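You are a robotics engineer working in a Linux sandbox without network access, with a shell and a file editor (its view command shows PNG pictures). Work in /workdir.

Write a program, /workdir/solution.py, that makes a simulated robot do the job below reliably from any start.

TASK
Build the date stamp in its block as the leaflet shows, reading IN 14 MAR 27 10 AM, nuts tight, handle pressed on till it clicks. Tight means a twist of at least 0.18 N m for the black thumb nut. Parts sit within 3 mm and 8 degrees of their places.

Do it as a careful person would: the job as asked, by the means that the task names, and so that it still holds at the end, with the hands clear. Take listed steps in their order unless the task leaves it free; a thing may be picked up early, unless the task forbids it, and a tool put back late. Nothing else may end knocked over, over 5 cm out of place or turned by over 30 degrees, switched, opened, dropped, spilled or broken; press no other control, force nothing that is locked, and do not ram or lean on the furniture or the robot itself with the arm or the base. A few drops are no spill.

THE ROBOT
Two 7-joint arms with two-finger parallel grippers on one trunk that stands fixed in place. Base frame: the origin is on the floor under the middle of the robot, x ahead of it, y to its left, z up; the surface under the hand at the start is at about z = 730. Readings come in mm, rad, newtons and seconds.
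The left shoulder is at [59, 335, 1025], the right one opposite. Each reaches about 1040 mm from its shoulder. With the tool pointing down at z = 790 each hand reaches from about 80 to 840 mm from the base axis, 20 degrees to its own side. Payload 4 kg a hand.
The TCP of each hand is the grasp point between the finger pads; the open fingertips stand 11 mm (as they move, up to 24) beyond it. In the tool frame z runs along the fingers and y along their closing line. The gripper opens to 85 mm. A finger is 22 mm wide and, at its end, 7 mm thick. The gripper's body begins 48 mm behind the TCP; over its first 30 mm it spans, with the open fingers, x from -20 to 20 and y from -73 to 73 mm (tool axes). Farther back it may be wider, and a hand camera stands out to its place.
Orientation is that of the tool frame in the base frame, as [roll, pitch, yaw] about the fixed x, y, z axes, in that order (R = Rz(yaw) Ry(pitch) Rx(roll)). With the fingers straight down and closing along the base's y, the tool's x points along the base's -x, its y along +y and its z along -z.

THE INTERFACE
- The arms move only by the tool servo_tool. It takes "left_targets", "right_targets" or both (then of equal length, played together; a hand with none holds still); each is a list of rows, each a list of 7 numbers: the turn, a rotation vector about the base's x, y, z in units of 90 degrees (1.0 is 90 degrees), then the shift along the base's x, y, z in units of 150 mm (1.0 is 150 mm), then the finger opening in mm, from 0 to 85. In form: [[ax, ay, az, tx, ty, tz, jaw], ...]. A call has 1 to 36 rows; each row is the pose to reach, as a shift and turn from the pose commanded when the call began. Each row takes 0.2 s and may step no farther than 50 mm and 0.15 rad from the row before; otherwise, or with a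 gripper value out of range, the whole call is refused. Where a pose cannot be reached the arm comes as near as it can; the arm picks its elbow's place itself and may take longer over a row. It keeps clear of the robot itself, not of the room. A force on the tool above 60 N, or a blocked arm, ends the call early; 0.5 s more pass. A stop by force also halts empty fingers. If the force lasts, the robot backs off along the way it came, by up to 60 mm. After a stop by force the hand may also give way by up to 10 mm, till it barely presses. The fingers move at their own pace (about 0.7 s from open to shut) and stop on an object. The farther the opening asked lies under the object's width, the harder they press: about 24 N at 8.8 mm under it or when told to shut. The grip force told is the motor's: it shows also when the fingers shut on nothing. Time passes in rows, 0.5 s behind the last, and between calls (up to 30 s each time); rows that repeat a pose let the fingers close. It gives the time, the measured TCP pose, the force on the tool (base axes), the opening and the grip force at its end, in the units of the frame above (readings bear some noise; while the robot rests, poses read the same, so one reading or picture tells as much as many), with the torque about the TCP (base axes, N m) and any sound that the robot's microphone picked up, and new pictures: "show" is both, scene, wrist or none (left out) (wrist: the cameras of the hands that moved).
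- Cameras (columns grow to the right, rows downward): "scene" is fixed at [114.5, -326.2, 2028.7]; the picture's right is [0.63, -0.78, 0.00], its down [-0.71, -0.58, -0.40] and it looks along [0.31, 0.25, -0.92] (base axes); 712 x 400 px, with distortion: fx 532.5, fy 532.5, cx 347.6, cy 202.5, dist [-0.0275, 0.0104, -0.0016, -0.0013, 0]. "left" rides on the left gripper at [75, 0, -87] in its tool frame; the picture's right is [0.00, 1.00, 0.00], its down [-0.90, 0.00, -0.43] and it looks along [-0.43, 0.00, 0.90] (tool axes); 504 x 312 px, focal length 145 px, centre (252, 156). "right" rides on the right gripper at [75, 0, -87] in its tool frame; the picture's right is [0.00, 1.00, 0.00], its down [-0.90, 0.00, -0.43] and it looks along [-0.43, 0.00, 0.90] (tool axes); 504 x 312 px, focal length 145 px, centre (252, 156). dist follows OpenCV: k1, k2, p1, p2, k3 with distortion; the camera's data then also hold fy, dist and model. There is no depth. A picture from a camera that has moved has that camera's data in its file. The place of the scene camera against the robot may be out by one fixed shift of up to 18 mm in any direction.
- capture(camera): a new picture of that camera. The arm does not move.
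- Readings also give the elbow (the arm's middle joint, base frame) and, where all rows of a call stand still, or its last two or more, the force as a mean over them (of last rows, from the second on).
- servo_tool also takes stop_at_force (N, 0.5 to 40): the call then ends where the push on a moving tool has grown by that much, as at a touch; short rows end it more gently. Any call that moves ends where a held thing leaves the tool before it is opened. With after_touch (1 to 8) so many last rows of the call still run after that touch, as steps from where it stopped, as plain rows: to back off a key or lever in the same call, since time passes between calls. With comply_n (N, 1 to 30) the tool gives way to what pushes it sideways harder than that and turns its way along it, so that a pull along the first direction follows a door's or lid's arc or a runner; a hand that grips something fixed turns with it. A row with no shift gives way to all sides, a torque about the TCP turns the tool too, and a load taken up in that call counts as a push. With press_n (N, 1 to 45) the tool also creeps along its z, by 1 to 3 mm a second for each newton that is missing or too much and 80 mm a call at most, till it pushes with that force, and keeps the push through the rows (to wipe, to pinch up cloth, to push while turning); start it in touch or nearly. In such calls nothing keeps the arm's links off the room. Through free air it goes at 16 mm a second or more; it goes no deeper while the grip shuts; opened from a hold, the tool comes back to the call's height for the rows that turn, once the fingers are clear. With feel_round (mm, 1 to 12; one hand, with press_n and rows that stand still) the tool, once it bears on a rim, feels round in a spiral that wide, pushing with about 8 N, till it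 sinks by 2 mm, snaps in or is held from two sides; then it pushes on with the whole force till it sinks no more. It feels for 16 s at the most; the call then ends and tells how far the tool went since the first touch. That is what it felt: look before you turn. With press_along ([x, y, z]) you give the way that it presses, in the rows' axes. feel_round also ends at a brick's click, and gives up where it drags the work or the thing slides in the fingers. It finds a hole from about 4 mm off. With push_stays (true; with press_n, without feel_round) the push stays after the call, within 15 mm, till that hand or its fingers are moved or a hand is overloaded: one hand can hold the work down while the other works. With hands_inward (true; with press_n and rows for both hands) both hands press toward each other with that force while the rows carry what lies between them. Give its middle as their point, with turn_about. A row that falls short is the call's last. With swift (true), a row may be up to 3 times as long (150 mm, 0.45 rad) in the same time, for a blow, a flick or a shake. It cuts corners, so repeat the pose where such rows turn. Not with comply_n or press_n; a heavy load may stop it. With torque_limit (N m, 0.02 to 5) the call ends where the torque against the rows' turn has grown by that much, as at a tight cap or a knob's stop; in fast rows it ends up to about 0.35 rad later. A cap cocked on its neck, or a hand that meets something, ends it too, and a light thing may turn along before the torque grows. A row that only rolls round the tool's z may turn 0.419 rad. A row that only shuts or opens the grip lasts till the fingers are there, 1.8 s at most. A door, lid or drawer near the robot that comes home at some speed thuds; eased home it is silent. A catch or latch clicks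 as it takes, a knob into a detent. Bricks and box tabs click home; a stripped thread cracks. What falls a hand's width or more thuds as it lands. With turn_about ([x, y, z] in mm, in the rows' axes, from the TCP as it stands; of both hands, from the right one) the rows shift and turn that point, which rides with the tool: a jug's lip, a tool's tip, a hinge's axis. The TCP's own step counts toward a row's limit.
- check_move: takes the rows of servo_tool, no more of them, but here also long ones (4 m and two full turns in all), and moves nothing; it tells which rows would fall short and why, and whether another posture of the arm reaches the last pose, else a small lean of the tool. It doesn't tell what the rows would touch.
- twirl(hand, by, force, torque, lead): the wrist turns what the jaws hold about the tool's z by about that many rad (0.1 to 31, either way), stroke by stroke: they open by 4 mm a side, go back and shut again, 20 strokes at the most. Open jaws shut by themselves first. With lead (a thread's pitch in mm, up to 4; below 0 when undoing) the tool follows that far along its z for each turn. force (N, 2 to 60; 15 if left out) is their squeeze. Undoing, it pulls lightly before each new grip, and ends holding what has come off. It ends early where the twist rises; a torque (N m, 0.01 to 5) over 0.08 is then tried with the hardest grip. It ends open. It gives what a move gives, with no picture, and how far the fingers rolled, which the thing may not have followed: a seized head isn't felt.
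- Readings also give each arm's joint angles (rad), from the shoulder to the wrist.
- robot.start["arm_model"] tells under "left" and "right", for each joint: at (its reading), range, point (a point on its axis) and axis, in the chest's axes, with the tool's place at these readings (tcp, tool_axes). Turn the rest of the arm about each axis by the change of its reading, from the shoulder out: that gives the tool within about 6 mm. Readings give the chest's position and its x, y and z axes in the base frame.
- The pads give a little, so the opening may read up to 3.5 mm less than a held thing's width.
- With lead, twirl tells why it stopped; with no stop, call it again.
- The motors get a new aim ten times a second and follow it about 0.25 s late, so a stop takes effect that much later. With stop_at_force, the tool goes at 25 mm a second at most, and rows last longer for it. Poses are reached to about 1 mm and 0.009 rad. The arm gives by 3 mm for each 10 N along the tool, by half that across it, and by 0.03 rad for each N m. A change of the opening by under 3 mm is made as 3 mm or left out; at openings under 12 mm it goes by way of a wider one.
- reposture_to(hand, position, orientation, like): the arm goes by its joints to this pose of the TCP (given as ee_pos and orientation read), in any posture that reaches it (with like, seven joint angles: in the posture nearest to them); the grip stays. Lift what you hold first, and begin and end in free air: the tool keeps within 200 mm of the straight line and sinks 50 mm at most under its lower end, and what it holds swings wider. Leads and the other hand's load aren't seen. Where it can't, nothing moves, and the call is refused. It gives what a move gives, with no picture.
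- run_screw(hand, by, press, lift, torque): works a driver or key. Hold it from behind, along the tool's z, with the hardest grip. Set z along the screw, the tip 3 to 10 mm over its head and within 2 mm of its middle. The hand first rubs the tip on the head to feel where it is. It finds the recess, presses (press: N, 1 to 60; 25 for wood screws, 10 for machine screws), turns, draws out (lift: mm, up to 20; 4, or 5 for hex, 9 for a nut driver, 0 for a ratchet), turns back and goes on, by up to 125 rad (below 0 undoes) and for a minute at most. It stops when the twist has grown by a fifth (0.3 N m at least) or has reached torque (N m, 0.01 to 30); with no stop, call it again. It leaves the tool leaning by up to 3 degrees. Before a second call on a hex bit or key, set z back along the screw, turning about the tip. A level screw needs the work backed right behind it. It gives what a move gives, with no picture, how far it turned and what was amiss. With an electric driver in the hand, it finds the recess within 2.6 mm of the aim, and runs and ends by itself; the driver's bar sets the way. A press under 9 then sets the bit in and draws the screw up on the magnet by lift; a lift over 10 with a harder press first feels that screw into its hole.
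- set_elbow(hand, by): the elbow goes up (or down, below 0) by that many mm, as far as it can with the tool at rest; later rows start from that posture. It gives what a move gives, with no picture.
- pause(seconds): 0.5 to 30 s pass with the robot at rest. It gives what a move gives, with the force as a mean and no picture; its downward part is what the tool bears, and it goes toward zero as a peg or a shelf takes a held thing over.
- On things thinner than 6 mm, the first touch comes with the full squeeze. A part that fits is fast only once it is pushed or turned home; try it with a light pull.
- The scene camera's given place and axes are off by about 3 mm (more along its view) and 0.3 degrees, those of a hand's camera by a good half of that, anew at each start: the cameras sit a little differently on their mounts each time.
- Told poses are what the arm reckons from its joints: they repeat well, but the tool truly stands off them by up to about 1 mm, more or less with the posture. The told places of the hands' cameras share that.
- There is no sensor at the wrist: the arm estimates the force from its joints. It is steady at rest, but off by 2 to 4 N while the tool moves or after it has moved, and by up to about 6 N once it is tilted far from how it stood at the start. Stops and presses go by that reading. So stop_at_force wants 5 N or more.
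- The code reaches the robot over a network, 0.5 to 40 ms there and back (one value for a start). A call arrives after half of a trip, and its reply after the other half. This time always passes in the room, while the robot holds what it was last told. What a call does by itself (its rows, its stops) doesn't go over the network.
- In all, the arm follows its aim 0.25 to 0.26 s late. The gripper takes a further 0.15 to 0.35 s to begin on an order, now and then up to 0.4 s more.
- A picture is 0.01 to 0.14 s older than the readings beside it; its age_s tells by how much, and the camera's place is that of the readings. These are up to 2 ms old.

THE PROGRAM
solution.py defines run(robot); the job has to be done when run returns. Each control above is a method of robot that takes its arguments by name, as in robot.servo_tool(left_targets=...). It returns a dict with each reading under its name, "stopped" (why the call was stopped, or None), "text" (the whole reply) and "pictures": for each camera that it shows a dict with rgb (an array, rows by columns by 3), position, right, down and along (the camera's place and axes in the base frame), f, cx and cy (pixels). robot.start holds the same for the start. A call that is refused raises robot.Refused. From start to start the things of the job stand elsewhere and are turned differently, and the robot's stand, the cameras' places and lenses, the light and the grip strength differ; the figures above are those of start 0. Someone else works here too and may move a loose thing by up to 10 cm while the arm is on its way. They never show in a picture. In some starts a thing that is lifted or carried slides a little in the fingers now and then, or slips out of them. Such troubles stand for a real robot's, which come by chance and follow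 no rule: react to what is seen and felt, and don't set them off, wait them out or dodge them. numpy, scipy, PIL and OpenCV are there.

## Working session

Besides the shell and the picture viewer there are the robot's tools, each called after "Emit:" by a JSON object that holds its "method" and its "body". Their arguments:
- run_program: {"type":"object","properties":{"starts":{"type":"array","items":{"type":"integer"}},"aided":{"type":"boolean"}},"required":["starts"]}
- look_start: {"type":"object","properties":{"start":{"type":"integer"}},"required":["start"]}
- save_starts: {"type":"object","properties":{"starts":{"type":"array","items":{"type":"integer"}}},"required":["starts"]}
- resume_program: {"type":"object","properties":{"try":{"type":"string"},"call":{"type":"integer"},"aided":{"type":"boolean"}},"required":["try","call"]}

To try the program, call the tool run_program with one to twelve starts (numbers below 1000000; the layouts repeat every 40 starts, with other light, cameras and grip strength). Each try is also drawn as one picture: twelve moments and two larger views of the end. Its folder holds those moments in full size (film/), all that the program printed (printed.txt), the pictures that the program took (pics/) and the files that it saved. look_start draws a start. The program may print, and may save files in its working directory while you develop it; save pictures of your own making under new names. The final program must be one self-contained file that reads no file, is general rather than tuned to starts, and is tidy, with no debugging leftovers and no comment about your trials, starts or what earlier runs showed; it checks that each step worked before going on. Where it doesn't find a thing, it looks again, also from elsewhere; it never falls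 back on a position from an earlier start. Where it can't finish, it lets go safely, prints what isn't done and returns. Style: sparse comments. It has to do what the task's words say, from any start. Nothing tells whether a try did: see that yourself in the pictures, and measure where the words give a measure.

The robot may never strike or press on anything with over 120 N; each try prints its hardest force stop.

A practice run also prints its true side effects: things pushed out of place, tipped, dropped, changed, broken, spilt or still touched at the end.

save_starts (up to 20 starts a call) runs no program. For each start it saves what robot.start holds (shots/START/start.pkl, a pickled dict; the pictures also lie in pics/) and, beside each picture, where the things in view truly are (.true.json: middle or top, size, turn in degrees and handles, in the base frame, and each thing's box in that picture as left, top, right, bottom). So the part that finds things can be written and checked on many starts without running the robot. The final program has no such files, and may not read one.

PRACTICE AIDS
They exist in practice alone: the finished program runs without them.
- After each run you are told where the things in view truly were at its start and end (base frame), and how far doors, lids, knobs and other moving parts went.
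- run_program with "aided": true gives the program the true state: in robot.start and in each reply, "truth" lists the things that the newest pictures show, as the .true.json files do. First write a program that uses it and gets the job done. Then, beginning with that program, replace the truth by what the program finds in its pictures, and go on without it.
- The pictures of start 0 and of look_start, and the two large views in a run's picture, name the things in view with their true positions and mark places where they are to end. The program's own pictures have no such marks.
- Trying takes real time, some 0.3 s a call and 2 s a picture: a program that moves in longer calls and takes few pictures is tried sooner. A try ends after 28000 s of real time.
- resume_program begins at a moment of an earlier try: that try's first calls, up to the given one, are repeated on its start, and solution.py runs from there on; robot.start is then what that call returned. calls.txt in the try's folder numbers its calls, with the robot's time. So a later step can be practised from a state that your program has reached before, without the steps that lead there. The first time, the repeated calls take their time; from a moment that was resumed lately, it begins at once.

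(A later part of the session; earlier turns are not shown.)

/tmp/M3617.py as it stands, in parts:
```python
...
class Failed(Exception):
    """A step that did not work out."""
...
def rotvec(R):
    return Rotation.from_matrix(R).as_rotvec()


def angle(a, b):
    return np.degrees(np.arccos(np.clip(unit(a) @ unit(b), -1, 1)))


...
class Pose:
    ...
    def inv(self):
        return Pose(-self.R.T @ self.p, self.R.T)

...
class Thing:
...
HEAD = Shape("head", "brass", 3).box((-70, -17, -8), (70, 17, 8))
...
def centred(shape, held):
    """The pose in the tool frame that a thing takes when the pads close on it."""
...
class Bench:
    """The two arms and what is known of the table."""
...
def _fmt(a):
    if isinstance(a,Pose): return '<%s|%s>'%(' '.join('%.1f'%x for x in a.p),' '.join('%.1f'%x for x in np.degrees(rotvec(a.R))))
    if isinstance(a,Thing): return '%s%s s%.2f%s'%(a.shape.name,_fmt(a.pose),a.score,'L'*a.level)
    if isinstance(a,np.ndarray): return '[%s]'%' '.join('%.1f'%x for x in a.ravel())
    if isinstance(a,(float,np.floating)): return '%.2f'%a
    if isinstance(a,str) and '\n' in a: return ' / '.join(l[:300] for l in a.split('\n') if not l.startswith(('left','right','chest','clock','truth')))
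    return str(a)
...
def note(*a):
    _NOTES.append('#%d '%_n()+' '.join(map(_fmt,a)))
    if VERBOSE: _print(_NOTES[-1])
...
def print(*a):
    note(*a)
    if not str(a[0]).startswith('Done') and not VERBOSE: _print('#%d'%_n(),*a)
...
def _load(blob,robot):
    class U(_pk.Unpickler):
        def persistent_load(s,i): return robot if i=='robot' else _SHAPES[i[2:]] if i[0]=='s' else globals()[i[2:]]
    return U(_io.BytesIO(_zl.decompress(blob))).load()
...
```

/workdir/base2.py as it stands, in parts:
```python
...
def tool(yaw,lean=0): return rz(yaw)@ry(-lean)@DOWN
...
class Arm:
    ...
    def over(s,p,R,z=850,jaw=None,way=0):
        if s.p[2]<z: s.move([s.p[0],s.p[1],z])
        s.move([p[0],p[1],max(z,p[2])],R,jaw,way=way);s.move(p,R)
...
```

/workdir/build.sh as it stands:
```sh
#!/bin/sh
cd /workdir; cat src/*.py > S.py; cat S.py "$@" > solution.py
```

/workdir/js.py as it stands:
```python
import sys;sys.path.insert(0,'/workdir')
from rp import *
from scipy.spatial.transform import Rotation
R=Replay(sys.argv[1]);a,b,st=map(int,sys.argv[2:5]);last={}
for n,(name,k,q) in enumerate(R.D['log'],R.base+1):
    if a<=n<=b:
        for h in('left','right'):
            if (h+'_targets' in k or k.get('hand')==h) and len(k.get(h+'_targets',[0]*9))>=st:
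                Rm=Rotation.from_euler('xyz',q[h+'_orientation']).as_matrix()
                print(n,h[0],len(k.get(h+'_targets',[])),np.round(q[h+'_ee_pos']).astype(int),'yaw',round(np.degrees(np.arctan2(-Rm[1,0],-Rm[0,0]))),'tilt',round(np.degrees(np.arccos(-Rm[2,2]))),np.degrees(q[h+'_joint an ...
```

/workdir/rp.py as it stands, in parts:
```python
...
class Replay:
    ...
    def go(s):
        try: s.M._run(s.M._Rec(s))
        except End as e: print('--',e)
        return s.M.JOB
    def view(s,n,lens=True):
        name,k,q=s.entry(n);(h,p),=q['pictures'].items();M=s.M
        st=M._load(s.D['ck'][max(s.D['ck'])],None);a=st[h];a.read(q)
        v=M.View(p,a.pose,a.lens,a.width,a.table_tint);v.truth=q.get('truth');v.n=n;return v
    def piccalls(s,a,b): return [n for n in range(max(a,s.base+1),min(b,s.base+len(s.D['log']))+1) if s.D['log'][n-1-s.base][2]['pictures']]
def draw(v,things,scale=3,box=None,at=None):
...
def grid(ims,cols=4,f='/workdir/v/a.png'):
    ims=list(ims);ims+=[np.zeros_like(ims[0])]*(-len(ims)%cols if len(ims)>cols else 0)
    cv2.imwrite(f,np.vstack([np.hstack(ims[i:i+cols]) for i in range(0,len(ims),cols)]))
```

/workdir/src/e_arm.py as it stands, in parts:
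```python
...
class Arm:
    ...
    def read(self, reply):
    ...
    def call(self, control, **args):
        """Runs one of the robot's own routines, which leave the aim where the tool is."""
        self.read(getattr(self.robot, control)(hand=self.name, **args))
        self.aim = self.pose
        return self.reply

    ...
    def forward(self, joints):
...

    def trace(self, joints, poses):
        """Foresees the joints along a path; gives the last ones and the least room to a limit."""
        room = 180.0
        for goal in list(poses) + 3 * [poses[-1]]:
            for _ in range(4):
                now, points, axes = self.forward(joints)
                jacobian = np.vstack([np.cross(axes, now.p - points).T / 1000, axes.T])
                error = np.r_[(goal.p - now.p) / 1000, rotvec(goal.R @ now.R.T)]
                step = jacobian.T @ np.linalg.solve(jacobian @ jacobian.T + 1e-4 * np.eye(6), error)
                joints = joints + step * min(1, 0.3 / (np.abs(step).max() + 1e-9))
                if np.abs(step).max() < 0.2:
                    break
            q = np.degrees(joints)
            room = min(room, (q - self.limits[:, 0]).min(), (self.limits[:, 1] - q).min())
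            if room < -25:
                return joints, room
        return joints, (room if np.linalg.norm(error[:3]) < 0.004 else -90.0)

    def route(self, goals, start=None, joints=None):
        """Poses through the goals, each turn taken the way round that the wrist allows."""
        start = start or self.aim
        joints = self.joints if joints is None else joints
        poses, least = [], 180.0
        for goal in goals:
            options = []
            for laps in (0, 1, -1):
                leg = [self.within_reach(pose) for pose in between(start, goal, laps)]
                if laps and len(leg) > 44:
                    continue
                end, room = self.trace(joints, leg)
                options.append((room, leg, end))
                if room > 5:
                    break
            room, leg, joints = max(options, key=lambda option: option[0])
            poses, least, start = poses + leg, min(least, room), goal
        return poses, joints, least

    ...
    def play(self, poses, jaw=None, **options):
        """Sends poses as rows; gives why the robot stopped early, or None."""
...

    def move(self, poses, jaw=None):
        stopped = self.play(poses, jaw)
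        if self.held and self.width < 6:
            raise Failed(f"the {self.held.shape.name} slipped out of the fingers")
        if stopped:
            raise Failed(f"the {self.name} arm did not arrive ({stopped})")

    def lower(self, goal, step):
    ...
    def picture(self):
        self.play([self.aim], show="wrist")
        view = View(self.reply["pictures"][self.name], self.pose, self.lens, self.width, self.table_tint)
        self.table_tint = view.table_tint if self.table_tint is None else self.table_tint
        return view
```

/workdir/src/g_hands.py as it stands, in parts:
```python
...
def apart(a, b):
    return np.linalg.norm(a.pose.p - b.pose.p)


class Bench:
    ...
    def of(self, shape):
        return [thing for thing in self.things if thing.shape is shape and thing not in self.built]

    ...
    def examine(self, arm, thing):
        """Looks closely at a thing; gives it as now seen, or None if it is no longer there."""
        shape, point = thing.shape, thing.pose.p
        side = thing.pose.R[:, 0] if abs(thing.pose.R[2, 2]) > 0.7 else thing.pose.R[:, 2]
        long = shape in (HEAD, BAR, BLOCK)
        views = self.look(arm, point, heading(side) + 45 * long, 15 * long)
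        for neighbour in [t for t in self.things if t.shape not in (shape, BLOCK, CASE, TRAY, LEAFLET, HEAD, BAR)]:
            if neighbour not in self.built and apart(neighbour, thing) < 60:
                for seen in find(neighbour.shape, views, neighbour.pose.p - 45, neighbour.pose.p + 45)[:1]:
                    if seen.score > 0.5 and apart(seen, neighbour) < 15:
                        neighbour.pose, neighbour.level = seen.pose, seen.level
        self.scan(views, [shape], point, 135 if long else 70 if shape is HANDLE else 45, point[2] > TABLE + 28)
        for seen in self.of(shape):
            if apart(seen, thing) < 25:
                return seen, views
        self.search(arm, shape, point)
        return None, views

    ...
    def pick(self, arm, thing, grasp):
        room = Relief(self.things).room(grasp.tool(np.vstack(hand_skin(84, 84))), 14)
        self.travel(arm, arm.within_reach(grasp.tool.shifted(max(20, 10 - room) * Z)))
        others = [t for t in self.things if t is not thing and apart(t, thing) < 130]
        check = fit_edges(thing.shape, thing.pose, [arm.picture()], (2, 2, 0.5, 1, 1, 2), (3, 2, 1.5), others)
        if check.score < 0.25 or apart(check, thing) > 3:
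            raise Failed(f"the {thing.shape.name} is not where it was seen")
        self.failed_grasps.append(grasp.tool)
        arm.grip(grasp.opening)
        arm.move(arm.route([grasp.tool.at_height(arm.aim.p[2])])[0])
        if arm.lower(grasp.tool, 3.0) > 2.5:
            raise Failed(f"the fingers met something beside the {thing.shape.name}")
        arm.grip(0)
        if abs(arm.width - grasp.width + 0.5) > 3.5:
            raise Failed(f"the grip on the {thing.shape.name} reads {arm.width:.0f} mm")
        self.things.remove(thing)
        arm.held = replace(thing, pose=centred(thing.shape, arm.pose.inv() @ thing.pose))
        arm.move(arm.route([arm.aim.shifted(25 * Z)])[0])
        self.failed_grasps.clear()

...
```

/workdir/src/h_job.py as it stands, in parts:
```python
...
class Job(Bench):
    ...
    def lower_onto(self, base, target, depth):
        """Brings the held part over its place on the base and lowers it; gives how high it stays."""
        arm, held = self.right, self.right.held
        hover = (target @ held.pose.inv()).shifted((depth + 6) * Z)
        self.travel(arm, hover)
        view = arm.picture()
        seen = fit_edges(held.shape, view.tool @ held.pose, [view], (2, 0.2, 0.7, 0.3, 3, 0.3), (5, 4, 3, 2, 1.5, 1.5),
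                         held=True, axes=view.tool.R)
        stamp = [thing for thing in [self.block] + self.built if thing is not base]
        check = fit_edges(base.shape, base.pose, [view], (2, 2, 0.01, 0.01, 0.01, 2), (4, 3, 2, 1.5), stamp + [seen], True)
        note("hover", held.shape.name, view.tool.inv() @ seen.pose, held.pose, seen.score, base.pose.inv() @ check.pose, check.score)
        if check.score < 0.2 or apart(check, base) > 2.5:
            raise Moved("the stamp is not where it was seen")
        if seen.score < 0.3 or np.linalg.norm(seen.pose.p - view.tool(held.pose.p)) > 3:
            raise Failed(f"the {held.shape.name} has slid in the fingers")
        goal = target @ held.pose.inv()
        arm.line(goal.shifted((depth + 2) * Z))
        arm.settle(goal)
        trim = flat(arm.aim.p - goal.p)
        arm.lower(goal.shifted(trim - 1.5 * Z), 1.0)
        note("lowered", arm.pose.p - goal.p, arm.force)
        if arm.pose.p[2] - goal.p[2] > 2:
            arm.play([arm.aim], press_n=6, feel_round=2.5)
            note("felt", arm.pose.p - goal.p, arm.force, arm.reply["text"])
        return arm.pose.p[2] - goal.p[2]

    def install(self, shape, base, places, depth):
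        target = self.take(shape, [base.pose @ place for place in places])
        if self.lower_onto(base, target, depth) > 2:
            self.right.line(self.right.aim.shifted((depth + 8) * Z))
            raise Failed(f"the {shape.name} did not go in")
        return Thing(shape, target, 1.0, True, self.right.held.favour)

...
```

```bash
cd /workdir && python3 - <<'EOF'
s=open('src/e_arm.py').read()
a=s.index("    def trace(self");b=s.index("    def route(self")
s=s[:a]+'''    def solve(self, joints, goal, rounds=4, tolerance=0.2):
        """The nearest joints for a pose, as the servo finds them; with the miss in mm and the free direction."""
        for _ in range(rounds):
            now, points, axes = self.forward(joints)
            jacobian = np.vstack([np.cross(axes, now.p - points).T / 1000, axes.T])
            error = np.r_[(goal.p - now.p) / 1000, rotvec(goal.R @ now.R.T)]
            step = jacobian.T @ np.linalg.solve(jacobian @ jacobian.T + 1e-4 * np.eye(6), error)
            joints = joints + step * min(1, 0.3 / (np.abs(step).max() + 1e-9))
            if np.abs(step).max() < tolerance:
                break
        return joints, 1000 * np.linalg.norm(error[:3]), jacobian

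    def room(self, joints):
        """Degrees to the nearest joint limit."""
        return min((np.degrees(joints) - self.limits[:, 0]).min(), (self.limits[:, 1] - np.degrees(joints)).min())

    def sag(self, joints):
        """How far the elbow has swung from its highest place, in degrees."""
        points = self.forward(joints)[1]
        line = points[5] - self.shoulder
        return angle(np.cross(line, points[3] - self.shoulder), np.cross(line, Z))

    def raised(self, joints):
        """The joints with the elbow as high as the limits leave room for, if that is worth the move."""
        best, sag = joints, self.sag(joints)
        first, goal = sag, self.forward(joints)[0]
        while first > 38 and sag > 8:
            free = 0.25 * np.linalg.svd(self.solve(best, goal, 1)[2])[2][-1]
            trial = self.solve(min(best + free, best - free, key=self.sag), goal, 1)[0]
            if self.sag(trial) > sag - 1 or self.room(trial) < min(18, self.room(best)):
                break
            best, sag = trial, self.sag(trial)
        return best if first - sag > 15 else None

    def trace(self, joints, poses):
        """Foresees the joints along a path; gives the last ones and the least room to a limit."""
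        room = 180.0
        for goal in poses:
            joints = self.solve(joints, goal)[0]
            room = min(room, self.room(joints))
            if room < -25:
                return joints, room
            higher = self.raised(joints)
            joints = joints if higher is None else higher
        joints, miss, _ = self.solve(joints, poses[-1], 6, 0.01)
        return joints, (room if miss < 4 else -90.0)

'''+s[b:]
s=s.replace('''    def move(self, poses, jaw=None):
        stopped = self.play(poses, jaw)
        if self.held and self.width < 6:
            raise Failed(f"the {self.held.shape.name} slipped out of the fingers")
        if stopped:
            raise Failed(f"the {self.name} arm did not arrive ({stopped})")
''','''    def check_hold(self):
        if self.held and self.width < 6:
            raise Failed(f"the {self.held.shape.name} slipped out of the fingers")

    def move(self, poses, jaw=None):
        """Follows a route, raising the elbow wherever turning has swung it low."""
        while poses:
            joints = self.joints
            for count, pose in enumerate(poses, 1):
                joints = self.solve(joints, pose)[0]
                if self.raised(joints) is not None:
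                    break
            stopped, poses = self.play(poses[:count], jaw), poses[count:]
            self.check_hold()
            if stopped:
                raise Failed(f"the {self.name} arm did not arrive ({stopped})")
            higher = self.raised(self.joints)
            if higher is not None:
                aim = self.aim
                self.call("set_elbow", by=float(self.forward(higher)[1][3, 2] - self.forward(self.joints)[1][3, 2]))
                note("elbow", aim.inv() @ self.pose, np.degrees(higher), np.degrees(self.joints), self.reply["text"])
                poses = poses or [aim]
''')
s=s.replace('''        if self.held and self.width < 6:
            raise Failed(f"the {self.held.shape.name} slipped out of the fingers")
        return self.pose.p[2] - goal.p[2]''','''        self.check_hold()
        return self.pose.p[2] - goal.p[2]''')
open('src/e_arm.py','w').write(s)
EOF
python3 js.py 019_start0 562 690 3 | cut -c1-150; cat > /tmp/t.py <<'EOF'
import sys;sys.path.insert(0,'/workdir')
from rp import *
R=Replay('019_start0');M=R.M
J=M._load(R.D['ck'][0],None);a=J['left']
print(a.points, a.sag(a.joints),J['right'].sag(J['right'].joints))
import time;t=time.time();j=a.raised(np.radians([55,65,71,89,-64,73,-63]));print(np.degrees(j),a.sag(j),time.time()-t)
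for n in R.piccalls(563,700):
    q=R.D['log'][n-1][2]
    print(n,[(t['centre'],t['tilt'],t['yaw']) for t in q['truth'] if 'nut' in t['name']] if isinstance(q['truth'],list) else q['truth'].keys())
EOF
OMP_NUM_THREADS=1 python3 /tmp/t.py
```

```text
563 r 10 [ 687 -376  782] yaw 41 tilt 0 [ 11  61  35  63 147 -65  65] el [ 424 -268 1226] w 85.2 
565 r 3 [ 688 -376  782] yaw 90 tilt 0 [  6  59  23  62 158 -62 107] el [ 421 -300 1239] w 85.2 
567 r 8 [ 688 -375  783] yaw -55 tilt 0 [ 22  75  76  63 110 -84 -17] el [ 441 -184 1129] w 85.2 
568 r 7 [ 688 -376  782] yaw 179 tilt 0 [  23   79   85   63  102  -90 -141] el [ 446 -178 1098] w 85.2 
570 r 5 [ 688 -376  782] yaw -90 tilt 0 [ 13  63  41  63 141 -68 -64] el [ 427 -253 1215] w 85.2 
572 r 6 [ 691 -383  779] yaw -60 tilt 26 [  -9   78   27   24  137 -101  -41] el [ 466 -401 1110] w 84.8 
576 r 7 [ 691 -383  759] yaw -60 tilt 26 [ -9  79  27  25 136 -99 -40] el [ 468 -400 1101] w 38.7 
579 r 12 [ 390 -128  774] yaw -91 tilt 26 [ 24  39  17 128 102 -37 -28] el [ 303 -227 1352] w 24.4 
580 r 12 [ 390 -128  759] yaw -91 tilt 26 [ 23  41  16 128  98 -36 -24] el [ 317 -226 1341] w 24.4 stopped in row 12 (right hand): the force on the t
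583 r 11 [ 390 -120  782] yaw -15 tilt 0 [ 48  36  22 117 154 -31 -22] el [ 233 -147 1362] w 85.2 
585 r 5 [ 390 -120  782] yaw -106 tilt 0 [ 73  51  64 118 119 -54 -79] el [ 165  -14 1283] w 85.2 
587 r 6 [ 390 -120  782] yaw 165 tilt 0 [  80   80   97  118  102  -91 -156] el [ 143   78 1090] w 85.2 
589 r 9 [ 390 -120  782] yaw -41 tilt 0 [ 55  38  32 118 144 -34 -39] el [ 216 -120 1354] w 85.2 
590 r 7 [ 390 -120  782] yaw 78 tilt 0 [ 34  35   3 117 177 -28  49] el [ 263 -197 1369] w 85.2 
592 r 24 [ 370 -480  950] yaw -70 tilt 0 [ 26  20  68 114 158 -60 -19] el [ 197 -274 1419] w 85.2 
593 l 21 [ 391 -120  782] yaw -28 tilt 0 [ 78  56  45  82 137 -60   5] el [ 144  -13 1253] w 85.2 
595 l 5 [ 391 -120  782] yaw 62 tilt 0 [ 87  70  74  83 113 -78 -72] el [  90  -66 1166] w 85.2 
597 l 5 [ 391 -120  782] yaw 153 tilt 0 [  89   80   90   83  100  -91 -159] el [  77  -85 1091] w 85.2 
599 l 9 [ 390 -120  782] yaw 0 tilt 0 [ 74  54  38  82 143 -56 -27] el [ 161    2 1268] w 85.2 
600 l 7 [ 390 -120  782] yaw -118 tilt 0 [ 58  50   7  81 173 -49  69] el [ 237   62 1297] w 85.2 
602 l 20 [ 389 -120  774] yaw 30 tilt 0 [ 80  59  51  83 131 -62 -49] el [ 131  -28 1235] w 85.2 
606 l 7 [ 389 -119  754] yaw 30 tilt 0 [ 80  61  50  83 129 -60 -48] el [ 134  -33 1225] w 39.6 
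609 l 16 [390 -80 770] yaw 142 tilt 0 [  86   66   69   91  115  -70 -146] el [  96  -56 1189] w 26.0 
610 l 12 [390 -81 754] yaw 142 tilt 0 [  86   67   68   91  113  -69 -145] el [  99  -59 1181] w 26.0 stopped in row 12 (left hand): the force on the 
613 l 5 [390 -79 950] yaw 142 tilt 0 [  88   52   79   80  129  -87 -155] el [  83   -6 1277] w 43.9 
614 l 15 [370 481 949] yaw 70 tilt 0 [ 26  19  67 114 159 -60 -19] el [ 194  276 1420] w 85.2 
615 r 18 [390 -80 782] yaw 30 tilt 1 [ 55  39  26 112 152 -35  20] el [ 218 -115 1350] w 85.2 
617 r 5 [390 -81 782] yaw -60 tilt 0 [ 79  57  70 114 115 -62 -38] el [ 137   19 1247] w 85.2 
619 r 6 [390 -80 782] yaw -150 tilt 0 [  83   67   83  114  108  -75 -123] el [ 120   57 1180] w 85.2 
621 r 8 [390 -80 782] yaw -6 tilt 0 [ 58  39  30 113 146 -36 -11] el [ 210 -105 1347] w 85.2 
622 r 7 [391 -80 782] yaw 120 tilt 0 [ 39  37   3 112 177 -32  87] el [ 259 -174 1361] w 85.2 
624 r 24 [ 374 -397  950] yaw -31 tilt 1 [ 44  16  70 118 162 -59   4] el [ 155 -252 1427] w 85.2 
625 r 5 [ 370 -481  950] yaw -70 tilt 0 [ 31  25  78 114 153 -63 -11] el [ 221 -247 1405] w 85.2 
626 l 20 [391 -80 781] yaw 11 tilt 0 [ 70  50  34  90 147 -50 -36] el [ 174   27 1293] w 85.2 
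628 l 5 [391 -80 782] yaw 101 tilt 0 [  85   64   67   90  119  -70 -107] el [  99  -48 1206] w 85.2 
630 l 8 [391 -80 782] yaw -44 tilt 0 [ 71  50  36  90 145 -52  21] el [ 171   22 1290] w 85.2 
631 l 7 [391 -80 782] yaw -170 tilt 0 [ 53  47   3  89 177 -45 122] el [ 248   89 1314] w 85.2 
633 l 5 [390 -81 781] yaw -96 tilt 0 [ 81  58  56  90 127 -62  85] el [ 122  -24 1243] w 85.2 
635 l 19 [390 -81 781] yaw 51 tilt 0 [ 88  70  78  90 110 -78 -54] el [  83  -68 1159] w 85.2 
636 l 6 [390 -80 774] yaw 90 tilt 0 [ 89  74  81  91 107 -81 -91] el [  79  -75 1138] w 85.2 
640 l 7 [390 -80 755] yaw 90 tilt 0 [ 89  75  79  91 105 -79 -91] el [  81  -78 1128] w 38.7 
643 l 19 [390 -80 780] yaw 61 tilt 0 [ 89  71  79  91 109 -79 -62] el [  81  -70 1154] w 0.0 stopped in row 4 (left hand): the held thing left 
646 l 6 [366 -88 852] yaw 20 tilt 0 [ 91  61  77  89 120 -79 -28] el [  61  -40 1225] w 84.8 
648 l 12 [ 399 -104  853] yaw 110 tilt 0 [  88   70   88   82  110  -91 -117] el [  86  -66 1164] w 85.2 
650 l 19 [406 -86 852] yaw -41 tilt 0 [ 83  57  67  84 127 -75  30] el [ 112  -23 1249] w 85.2 
651 l 15 [414 -72 852] yaw -160 tilt 0 [ 72  46  42  85 147 -62 138] el [ 162   40 1313] w 85.2 
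653 l 8 [392 -56 852] yaw -96 tilt 0 [ 81  49  57  91 136 -65  83] el [ 118   15 1298] w 85.2 
655 l 22 [372 430 950] yaw 54 tilt 0 [ 44  41 100 117 138 -77  17] el [ 273  143 1337] w 85.2 
657 r 16 [390 -81 782] yaw -7 tilt 0 [ 67  44  45 113 134 -43   0] el [ 182  -62 1325] w 85.2 
659 r 5 [390 -82 783] yaw -97 tilt 0 [ 82  65  80 114 109 -71 -70] el [ 123   49 1197] w 85.2 
661 r 6 [391 -82 782] yaw 173 tilt 1 [  84   79   95  114  102  -89 -156] el [ 118   80 1099] w 85.2 
663 r 8 [390 -81 782] yaw -43 tilt 1 [ 60  40  35 114 142 -38 -43] el [ 202  -94 1343] w 85.2 
664 r 7 [390 -81 782] yaw 83 tilt 0 [ 40  37   4 112 175 -32  51] el [ 257 -172 1361] w 85.2 
666 r 5 [389 -85 777] yaw 60 tilt 12 [ 34  34   3 124 148 -14  58] el [ 259 -200 1372] w 85.2 
670 r 7 [389 -85 757] yaw 60 tilt 12 [ 32  38  -1 124 147 -10  60] el [ 280 -199 1358] w 39.3 
673 r 14 [386 -77 772] yaw -38 tilt 11 [ 83  50  56 116 129 -39 -36] el [ 110   -6 1289] w 26.4 
674 r 12 [386 -77 757] yaw -39 tilt 11 [ 81  52  54 117 127 -36 -34] el [ 118   -1 1281] w 26.4 
677 r 10 [390 -81 782] yaw 30 tilt 0 [ 59  40  33 113 144 -38  27] el [ 206  -97 1344] w 85.2 
679 r 5 [390 -80 782] yaw -60 tilt 0 [ 82  64  79 114 111 -70 -34] el [ 126   45 1204] w 85.2 
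681 r 6 [390 -81 783] yaw -150 tilt 0 [  83   73   89  114  105  -82 -121] el [ 117   70 1142] w 85.2 
683 r 9 [390 -81 782] yaw 2 tilt 0 [ 60  40  33 113 144 -37   0] el [ 204  -97 1344] w 85.2 
684 r 7 [390 -80 783] yaw 120 tilt 0 [ 40  37   3 112 177 -32  86] el [ 258 -173 1361] w 85.2 
686 r 24 [ 374 -397  950] yaw -31 tilt 0 [ 44  16  69 118 162 -58   4] el [ 153 -254 1428] w 85.2 
687 r 5 [ 370 -481  950] yaw -70 tilt 0 [ 30  25  77 114 153 -63 -11] el [ 222 -247 1404] w 85.2 
688 l 24 [ 490 -246  783] yaw 25 tilt 0 [ 64  82  80  23 103 -94 -66] el [ 254  -40 1079] w 85.2 
690 l 5 [ 490 -246  782] yaw 115 tilt 0 [  64   82   80   24  102  -94 -156] el [ 252  -41 1078] w 85.2 
[[  60.1  330.   896.3]
 [  58.7  335.2 1024.7]
 [ 153.6  368.1 1209.6]
 [ 247.7  389.5 1396.7]
 [ 409.6  280.5 1323.2]
 [ 493.1  227.8 1284.8]
 [ 493.   227.4 1117.3]] 22.59079144550756 16.816957782255283
[  26.3    46.11   10.91   87.7   -11.03   46.69 -100.08] 6.976937419573921 0.008585691452026367
564 [([517.0, -283.0, 744.0], 0, 43.0), ([687.0, -376.0, 736.0], 0, 95.0)]
566 [([517.0, -283.0, 744.0], 0, 43.0), ([687.0, -376.0, 736.0], 0, 95.0)]
569 [([517.0, -283.0, 744.0], 0, 43.0), ([687.0, -376.0, 736.0], 0, 95.0)]
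571 [([517.0, -283.0, 744.0], 0, 43.0), ([687.0, -376.0, 736.0], 0, 95.0)]
573 [([517.0, -283.0, 744.0], 0, 43.0), ([687.0, -376.0, 736.0], 0, 95.0)]
584 [([517.0, -283.0, 744.0], 0, 43.0), ([390.0, -119.0, 736.0], 0, 66.0)]
586 [([517.0, -283.0, 744.0], 0, 43.0), ([390.0, -119.0, 736.0], 0, 66.0)]
588 [([517.0, -283.0, 744.0], 0, 43.0), ([390.0, -119.0, 736.0], 0, 66.0)]
591 [([517.0, -283.0, 744.0], 0, 43.0), ([390.0, -119.0, 736.0], 0, 66.0)]
594 [([517.0, -283.0, 744.0], 0, 43.0), ([390.0, -119.0, 736.0], 0, 66.0)]
596 [([517.0, -283.0, 744.0], 0, 43.0), ([390.0, -119.0, 736.0], 0, 66.0)]
598 [([517.0, -283.0, 744.0], 0, 43.0), ([390.0, -119.0, 736.0], 0, 66.0)]
601 [([517.0, -283.0, 744.0], 0, 43.0), ([390.0, -119.0, 736.0], 0, 66.0)]
603 [([517.0, -283.0, 744.0], 0, 43.0), ([390.0, -119.0, 736.0], 0, 66.0)]
616 [([517.0, -283.0, 744.0], 0, 43.0), ([391.0, -81.0, 736.0], 0, 178.0)]
618 [([517.0, -283.0, 744.0], 0, 43.0), ([391.0, -81.0, 736.0], 0, 178.0)]
620 [([517.0, -283.0, 744.0], 0, 43.0), ([391.0, -81.0, 736.0], 0, 178.0)]
623 [([517.0, -283.0, 744.0], 0, 43.0), ([391.0, -81.0, 736.0], 0, 178.0)]
627 [([517.0, -283.0, 744.0], 0, 43.0), ([391.0, -81.0, 736.0], 0, 178.0)]
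629 [([517.0, -283.0, 744.0], 0, 43.0), ([391.0, -81.0, 736.0], 0, 178.0)]
632 [([517.0, -283.0, 744.0], 0, 43.0), ([391.0, -81.0, 736.0], 0, 178.0)]
634 [([517.0, -283.0, 744.0], 0, 43.0), ([391.0, -81.0, 736.0], 0, 178.0)]
637 [([517.0, -283.0, 744.0], 0, 43.0), ([391.0, -81.0, 736.0], 0, 178.0)]
647 [([517.0, -283.0, 744.0], 0, 43.0), ([391.0, -80.0, 736.0], 0, 147.0)]
649 [([517.0, -283.0, 744.0], 0, 43.0), ([391.0, -80.0, 736.0], 0, 147.0)]
652 [([517.0, -283.0, 744.0], 0, 43.0), ([391.0, -80.0, 736.0], 0, 147.0)]
654 [([517.0, -283.0, 744.0], 0, 43.0), ([391.0, -80.0, 736.0], 0, 147.0)]
658 [([517.0, -283.0, 744.0], 0, 43.0), ([391.0, -80.0, 736.0], 0, 147.0)]
660 [([517.0, -283.0, 744.0], 0, 43.0), ([391.0, -80.0, 736.0], 0, 147.0)]
662 [([517.0, -283.0, 744.0], 0, 43.0), ([391.0, -80.0, 736.0], 0, 147.0)]
665 [([517.0, -283.0, 744.0], 0, 43.0), ([391.0, -80.0, 736.0], 0, 147.0)]
667 [([517.0, -283.0, 744.0], 0, 43.0), ([391.0, -80.0, 736.0], 0, 147.0)]
678 [([517.0, -283.0, 744.0], 0, 43.0), ([390.0, -79.0, 736.0], 0, 48.0)]
680 [([517.0, -283.0, 744.0], 0, 43.0), ([390.0, -79.0, 736.0], 0, 48.0)]
682 [([517.0, -283.0, 744.0], 0, 43.0), ([390.0, -79.0, 736.0], 0, 48.0)]
685 [([517.0, -283.0, 744.0], 0, 43.0), ([390.0, -79.0, 736.0], 0, 48.0)]
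689 [([517.0, -283.0, 744.0], 0, 43.0), ([390.0, -79.0, 736.0], 0, 48.0)]
691 [([517.0, -283.0, 744.0], 0, 43.0), ([390.0, -79.0, 736.0], 0, 48.0)]
694 [([517.0, -283.0, 744.0], 0, 43.0), ([390.0, -79.0, 736.0], 0, 48.0)]
696 [([517.0, -283.0, 744.0], 0, 43.0), ([390.0, -79.0, 736.0], 0, 48.0)]
699 [([517.0, -283.0, 744.0], 0, 43.0), ([390.0, -79.0, 736.0], 0, 48.0)]
```

```bash
cd /workdir && cat > /tmp/t.py <<'EOF'
import sys;sys.path.insert(0,'/workdir')
from rp import *
R=Replay('019_start0',562,own=True,stop=600);M=R.M
fg=M.fitting_grasps
def f(thing,things):
    G=fg(thing,things);print(M._fmt(thing),len(G));return G
M.fitting_grasps=f
ex=M.Bench.examine
def e(self,arm,t):
    o=ex(self,arm,t);print(arm.name,M._fmt(t),'->',M._fmt(o[0]));return o
M.Bench.examine=e
R.go()
for n in range(640,644): print(n,R.D['log'][n-1][2]['left_grip_width'],R.D['log'][n-1][2]['left_finger_force'],R.D['log'][n-1][2]['stopped'])
for n in range(236,244): print(n,R.D['log'][n-1][2]['right_grip_width'],R.D['log'][n-1][2]['right_finger_force'],R.D['log'][n-1][2]['right_ee_pos'],R.D['log'][n-1][2]['stopped'])
vs=[R.view(n) for n in (564,566,584,586,616,618,232,293)]
T=lambda p:[M.Thing(M.NUT,M.Pose(p))]
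grid([draw(v,[],4,45,p) for v,p in zip(vs,[[687,-376,736]]*2+[[390,-119,736]]*2+[[391,-81,736]]*2+[vs[6].tool([0,0,25]),vs[7].tool([0,0,25])])])
EOF
OMP_NUM_THREADS=1 python3 /tmp/t.py
```

```text
#562 CHECKPOINT
right nut<687.4 -375.8 736.0|0.0 -0.0 -0.2> s0.62L -> nut<686.8 -376.3 736.0|-0.0 0.0 15.2> s0.49L
nut<686.8 -376.3 736.0|-0.0 0.0 15.2> s0.49L 0
nut<686.8 -376.3 736.0|-0.0 0.0 15.2> s0.49L 0
nut<686.8 -376.3 736.0|-0.0 0.0 15.2> s0.49L 0
right nut<390.0 -120.0 736.0|0.0 0.0 -15.0> s1.00L -> nut<390.5 -119.7 736.0|-0.0 0.0 -28.0> s0.67L
nut<390.5 -119.7 736.0|-0.0 0.0 -28.0> s0.67L 24
nut<390.5 -119.7 736.0|-0.0 0.0 -28.0> s0.67L 24
nut<390.5 -119.7 736.0|-0.0 0.0 -28.0> s0.67L 24
-- end of log
640 38.7 0.0 None
641 26.4 23.6 None
642 26.4 23.3 None
643 0.0 19.2 stopped in row 4 (left hand): the held thing left the tool; the commanded pose is now the measured one
236 16.0 23.6 [582.5, -42.8, 803.9] None
237 16.0 23.8 [582.5, -42.6, 804.0] None
238 16.0 23.4 [582.8, -42.4, 791.2] stopped in row 17 (right hand): the force on the tool changed by as much as was asked; the commanded pose now lies on the row's line, as far along as the tool got
239 16.0 23.9 [582.8, -42.4, 791.2] stopped in row 4 (right hand): the force on the tool changed by as much as was asked; the commanded pose now lies on the row's line, as far along as the tool got
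240 16.0 23.6 [584.0, -41.5, 791.0] None
241 16.0 23.7 [584.3, -42.9, 809.9] None
242 16.0 23.7 [442.9, -71.9, 827.1] None
243 0.0 19.3 [390.4, -81.6, 814.9] stopped in row 8 (right hand): the held thing left the tool; the commanded pose is now the measured one
```

View /workdir/v/a.png

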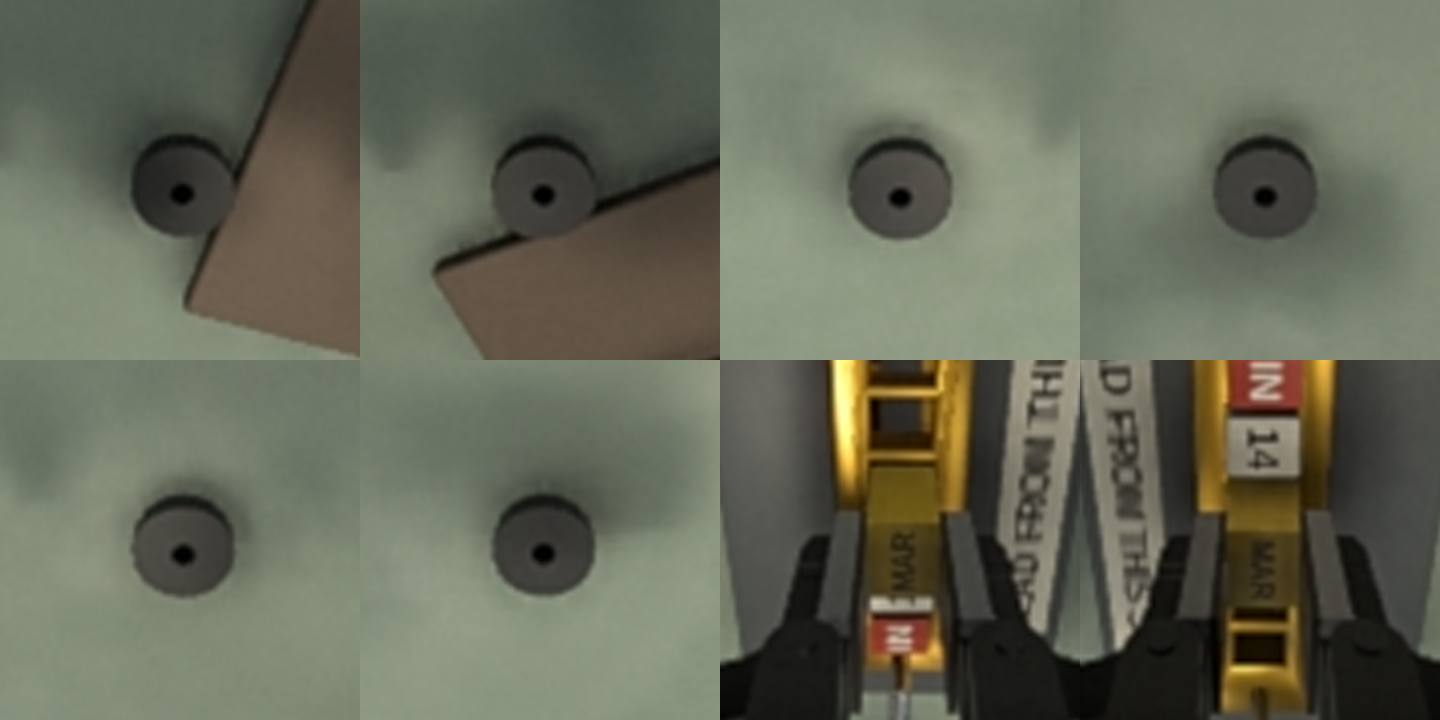

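```bash
cd /workdir && python3 - <<'EOF'
s=open('src/e_arm.py').read()
s=s.replace('''        """Degrees to the nearest joint limit."""
        return min((np.degrees(joints) - self.limits[:, 0]).min(), (self.limits[:, 1] - np.degrees(joints)).min())''',
'''        """Degrees to the nearest joint limit, or to where the wrist would flip over."""
        q = np.degrees(joints)
        return min((q - self.limits[:, 0]).min(), (self.limits[:, 1] - q).min(), abs(q[5]) - 9)''')
open('src/e_arm.py','w').write(s)
s=open('src/g_hands.py').read()
s=s.replace('''        arm.held = replace(thing, pose=centred(thing.shape, arm.pose.inv() @ thing.pose))
''','''        arm.held = replace(thing, pose=centred(thing.shape, arm.pose.inv() @ thing.pose))
        note("gripped", arm.name, arm.held, grasp.cost, grasp.width, arm.width, arm.pose.inv() @ grasp.tool, arm.picture() and "")
''')
s=s.replace('''        for seen in self.of(shape):
            if apart(seen, thing) < 25:
''','''        note("examined", arm.name, thing, "->", *[t for t in self.of(shape) if apart(t, thing) < 60])
        for seen in self.of(shape):
            if apart(seen, thing) < 25:
''')
open('src/g_hands.py','w').write(s)
s=open('src/h_job.py').read()
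s=s.replace('''        if arm.pose.p[2] - goal.p[2] > 2:
            arm.play([arm.aim], press_n=6''','''        if arm.pose.p[2] - goal.p[2] > 0.5 * depth:
            arm.play([arm.aim], press_n=6''')
s=s.replace("if self.lower_onto(base, target, depth) > 2:","if self.lower_onto(base, target, depth) > 0.6 * depth and shape is not HEAD:")
open('src/h_job.py','w').write(s)
EOF
grep -n "def solve\|def raised\|set_elbow" src/e_arm.py
./build.sh dev.py && python3 -c "import solution"
```

```text
71:    def solve(self, joints, goal, rounds=4, tolerance=0.2):
94:    def raised(self, joints):
180:                self.call("set_elbow", by=float(self.forward(higher)[1][3, 2] - self.forward(self.joints)[1][3, 2]))
```

Emit:
{"method": "run_program", "body": {"starts": [3,0,5], "aided": true}}

```text
start 3: the program ran to its end; ended at 618 s after 365 calls; force stops 0; side effects: stamp type is still touched; picture: runs/020_start3/film.png
truly, at the start (base frame, mm): setting block middle [669.0, -119.0, 740.0], turned 6.0 degrees; stamp head middle [678.0, -455.0, 767.0], turned -159.0 degrees; red type slug middle [563.0, 149.0, 738.0], turned 90.0 degrees; white type slug middle [666.0, 186.0, 753.0], turned 2.0 degrees; yellow type slug middle [558.0, 30.0, 738.0], turned -94.0 degrees; blue type slug middle [753.0, 32.0, 738.0], turned -108.0 degrees; green type slug middle [556.0, 119.0, 736.0], turned 42.0 degrees; orange type slug middle [744.0, 214.0, 737.0], turned 40.0 degrees; clamp bar middle [577.0, -320.0, 748.0], turned 55.0 degrees; black thumb nut middle [720.0, -260.0, 736.0], turned -59.0 degrees; black thumb nut middle [756.0, -359.0, 741.0], turned -74.0 degrees; stamp handle middle [565.0, -445.0, 750.0], turned -108.0 degrees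; yellow type slug middle [625.0, 162.0, 753.0], turned -90.0 degrees; orange type slug middle [625.0, 90.0, 753.0], turned -90.0 degrees; white type slug middle [689.0, 126.0, 753.0], turned -90.0 degrees; type case middle [657.0, 90.0, 739.0], turned -90.0 degrees
truly, at the end (base frame, mm): setting block middle [669.0, -119.0, 740.0], turned 6.0 degrees; stamp head middle [669.0, -119.0, 769.0], turned 6.0 degrees; red type slug middle [625.0, -123.0, 759.0], turned 6.0 degrees; white type slug middle [640.0, -121.0, 759.0], turned 6.0 degrees; yellow type slug middle [660.0, -119.0, 759.0], turned 6.0 degrees; blue type slug middle [371.0, 483.0, 925.0], turned 160.0 degrees; green type slug middle [556.0, 119.0, 736.0], turned 42.0 degrees; orange type slug middle [744.0, 214.0, 737.0], turned 40.0 degrees; clamp bar middle [577.0, -320.0, 748.0], turned 55.0 degrees; black thumb nut middle [720.0, -260.0, 736.0], turned -59.0 degrees; black thumb nut middle [756.0, -359.0, 741.0], turned -74.0 degrees; stamp handle middle [565.0, -445.0, 751.0], turned -109.0 degrees; yellow t-shirt middle [630.0, 494.0, 762.0], its own corners (two of the hem, then the upper outer ends) [[551.0, 490.0, 731.0], [623.0, 499.0, 731.0], [679.0, 396.0, 731.0], [575.0, 571.0, 731.0]], the middle of its top edge [714.0, 472.0, 735.0], 21% lying open; stamp board middle [656.0, -383.0, 738.0], turned -90.0 degrees
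#363 Trying again: there is no free place for the blue slug.
#363 Trying again: there is no free place for the blue slug.
#363 Trying again: there is no free place for the blue slug.
#363 Trying again: there is no free place for the blue slug.
#363 Trying again: there is no free place for the blue slug.
#363 Trying again: there is no free place for the blue slug.
#363 Trying again: there is no free place for the blue slug.
#363 Gave up, as it kept going wrong. Not done: the slug 27, the slug 10, the slug AM, the clamp bar, the left nut, the right nut, tightening the left nut, tightening the right nut, the handle.
last: #321 Done: the slug MAR. cpu 38

start 0: the program ran to its end; ended at 2220 s after 1626 calls; force stops 0; side effects: none; picture: runs/020_start0/film.png
truly, at the start (base frame, mm): setting block middle [584.0, -51.0, 740.0], turned -82.0 degrees; stamp head middle [597.0, -292.0, 771.0], turned -67.0 degrees; red type slug middle [587.0, 320.0, 736.0], turned -154.0 degrees; yellow type slug middle [508.0, 245.0, 740.0], turned -63.0 degrees; blue type slug middle [504.0, 172.0, 738.0], turned -99.0 degrees; green type slug middle [545.0, 287.0, 753.0], turned -39.0 degrees; orange type slug middle [605.0, 165.0, 753.0], turned -18.0 degrees; clamp bar middle [652.0, -268.0, 756.0], turned -67.0 degrees; black thumb nut middle [517.0, -283.0, 744.0], turned 43.0 degrees; black thumb nut middle [687.0, -376.0, 736.0], turned 95.0 degrees; stamp handle middle [516.0, -385.0, 751.0], turned -157.0 degrees; yellow type slug middle [575.0, 262.0, 753.0], turned -90.0 degrees; orange type slug middle [575.0, 190.0, 753.0], turned -90.0 degrees; white type slug middle [639.0, 226.0, 753.0], turned -90.0 degrees; type case middle [607.0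, 190.0, 739.0], turned -90.0 degrees; green type slug middle [639.0, 154.0, 753.0], turned -90.0 degrees
truly, at the end (base frame, mm): setting block middle [584.0, -51.0, 740.0], turned -82.0 degrees; stamp head middle [584.0, -51.0, 769.0], turned -82.0 degrees; red type slug middle [390.0, -80.0, 745.0], turned -61.0 degrees; white type slug middle [695.0, 82.0, 738.0], turned -143.0 degrees; yellow type slug middle [508.0, 245.0, 740.0], turned -63.0 degrees; blue type slug middle [504.0, 172.0, 738.0], turned -99.0 degrees; green type slug middle [545.0, 287.0, 753.0], turned -39.0 degrees; orange type slug middle [605.0, 165.0, 753.0], turned -18.0 degrees; clamp bar middle [652.0, -268.0, 756.0], turned -67.0 degrees; black thumb nut middle [517.0, -283.0, 744.0], turned 43.0 degrees; black thumb nut middle [687.0, -376.0, 736.0], turned 95.0 degrees; stamp handle middle [513.0, -380.0, 751.0], turned 156.0 degrees; yellow t-shirt middle [580.0, 594.0, 762.0], its own corners (two of the hem, then the upper outer ends) [[501.0, 590.0, 731.0], [573.0, 599.0, 731.0], [629.0, 496.0, 731.0], [525.0, 671.0, 731.0]], the middle of its top edge [664.0, 572.0, 735.0], 21% lying open; yellow type slug middle [575.0, 262.0, 753.0], turned -90.0 degrees; stamp board middle [592.0, -294.0, 738.0], turned -67.0 degrees; orange type slug middle [575.0, 190.0, 753.0], turned -90.0 degrees
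#311 Trying again: the red slug could not be taken.
#525 Trying again: the red slug could not be taken.
#743 Trying again: the red slug could not be taken.
#968 Trying again: the red slug could not be taken.
#1181 Trying again: the red slug could not be taken.
#1409 Trying again: the red slug could not be taken.
#1624 Trying again: the red slug could not be taken.
#1624 Gave up, as it kept going wrong. Not done: the slug IN, the slug 14, the slug MAR, the slug 27, the slug 10, the slug AM, the clamp bar, the left nut, the right nut, tightening the left nut, tightening the right nut, the handle.
last: #76 Done: the head. cpu 89

start 5: the program ran to its end; ended at 2514 s after 1825 calls; force stops 0; side effects: none; picture: runs/020_start5/film.png
truly, at the start (base frame, mm): setting block middle [610.0, -85.0, 740.0], turned -8.0 degrees; stamp head middle [662.0, -320.0, 771.0], turned -90.0 degrees; red type slug middle [558.0, 81.0, 736.0], turned -156.0 degrees; white type slug middle [661.0, 107.0, 753.0], turned -91.0 degrees; yellow type slug middle [577.0, 194.0, 742.0], turned 106.0 degrees; blue type slug middle [649.0, 274.0, 737.0], turned 65.0 degrees; green type slug middle [731.0, 262.0, 736.0], turned -134.0 degrees; orange type slug middle [552.0, 122.0, 737.0], turned 113.0 degrees; clamp bar middle [722.0, -320.0, 756.0], turned -90.0 degrees; black thumb nut middle [761.0, -378.0, 738.0], turned -93.0 degrees; black thumb nut middle [581.0, -211.0, 738.0], turned -100.0 degrees; stamp handle middle [581.0, -299.0, 754.0], turned -102.0 degrees; orange type slug middle [625.0, 140.0, 753.0], turned -90.0 degrees; yellow type slug middle [625.0, 212.0, 753.0], turned -90.0 degrees; type case middle [657.0, 140.0, 739.0], turned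 -90.0 degrees; white type slug middle [689.0, 176.0, 753.0], turned -90.0 degrees
truly, at the end (base frame, mm): 
#315 Trying again: the red slug could not be taken.
#573 Trying again: the red slug could not be taken.
#823 Trying again: the red slug could not be taken.
#1072 Trying again: the red slug could not be taken.
#1325 Trying again: the red slug could not be taken.
#1575 Trying again: the red slug could not be taken.
#1822 Trying again: the red slug could not be taken.
#1822 Gave up, as it kept going wrong. Not done: the slug IN, the slug 14, the slug MAR, the slug 27, the slug 10, the slug AM, the clamp bar, the left nut, the right nut, tightening the left nut, tightening the right nut, the handle.
last: #71 Done: the head. cpu 92
```

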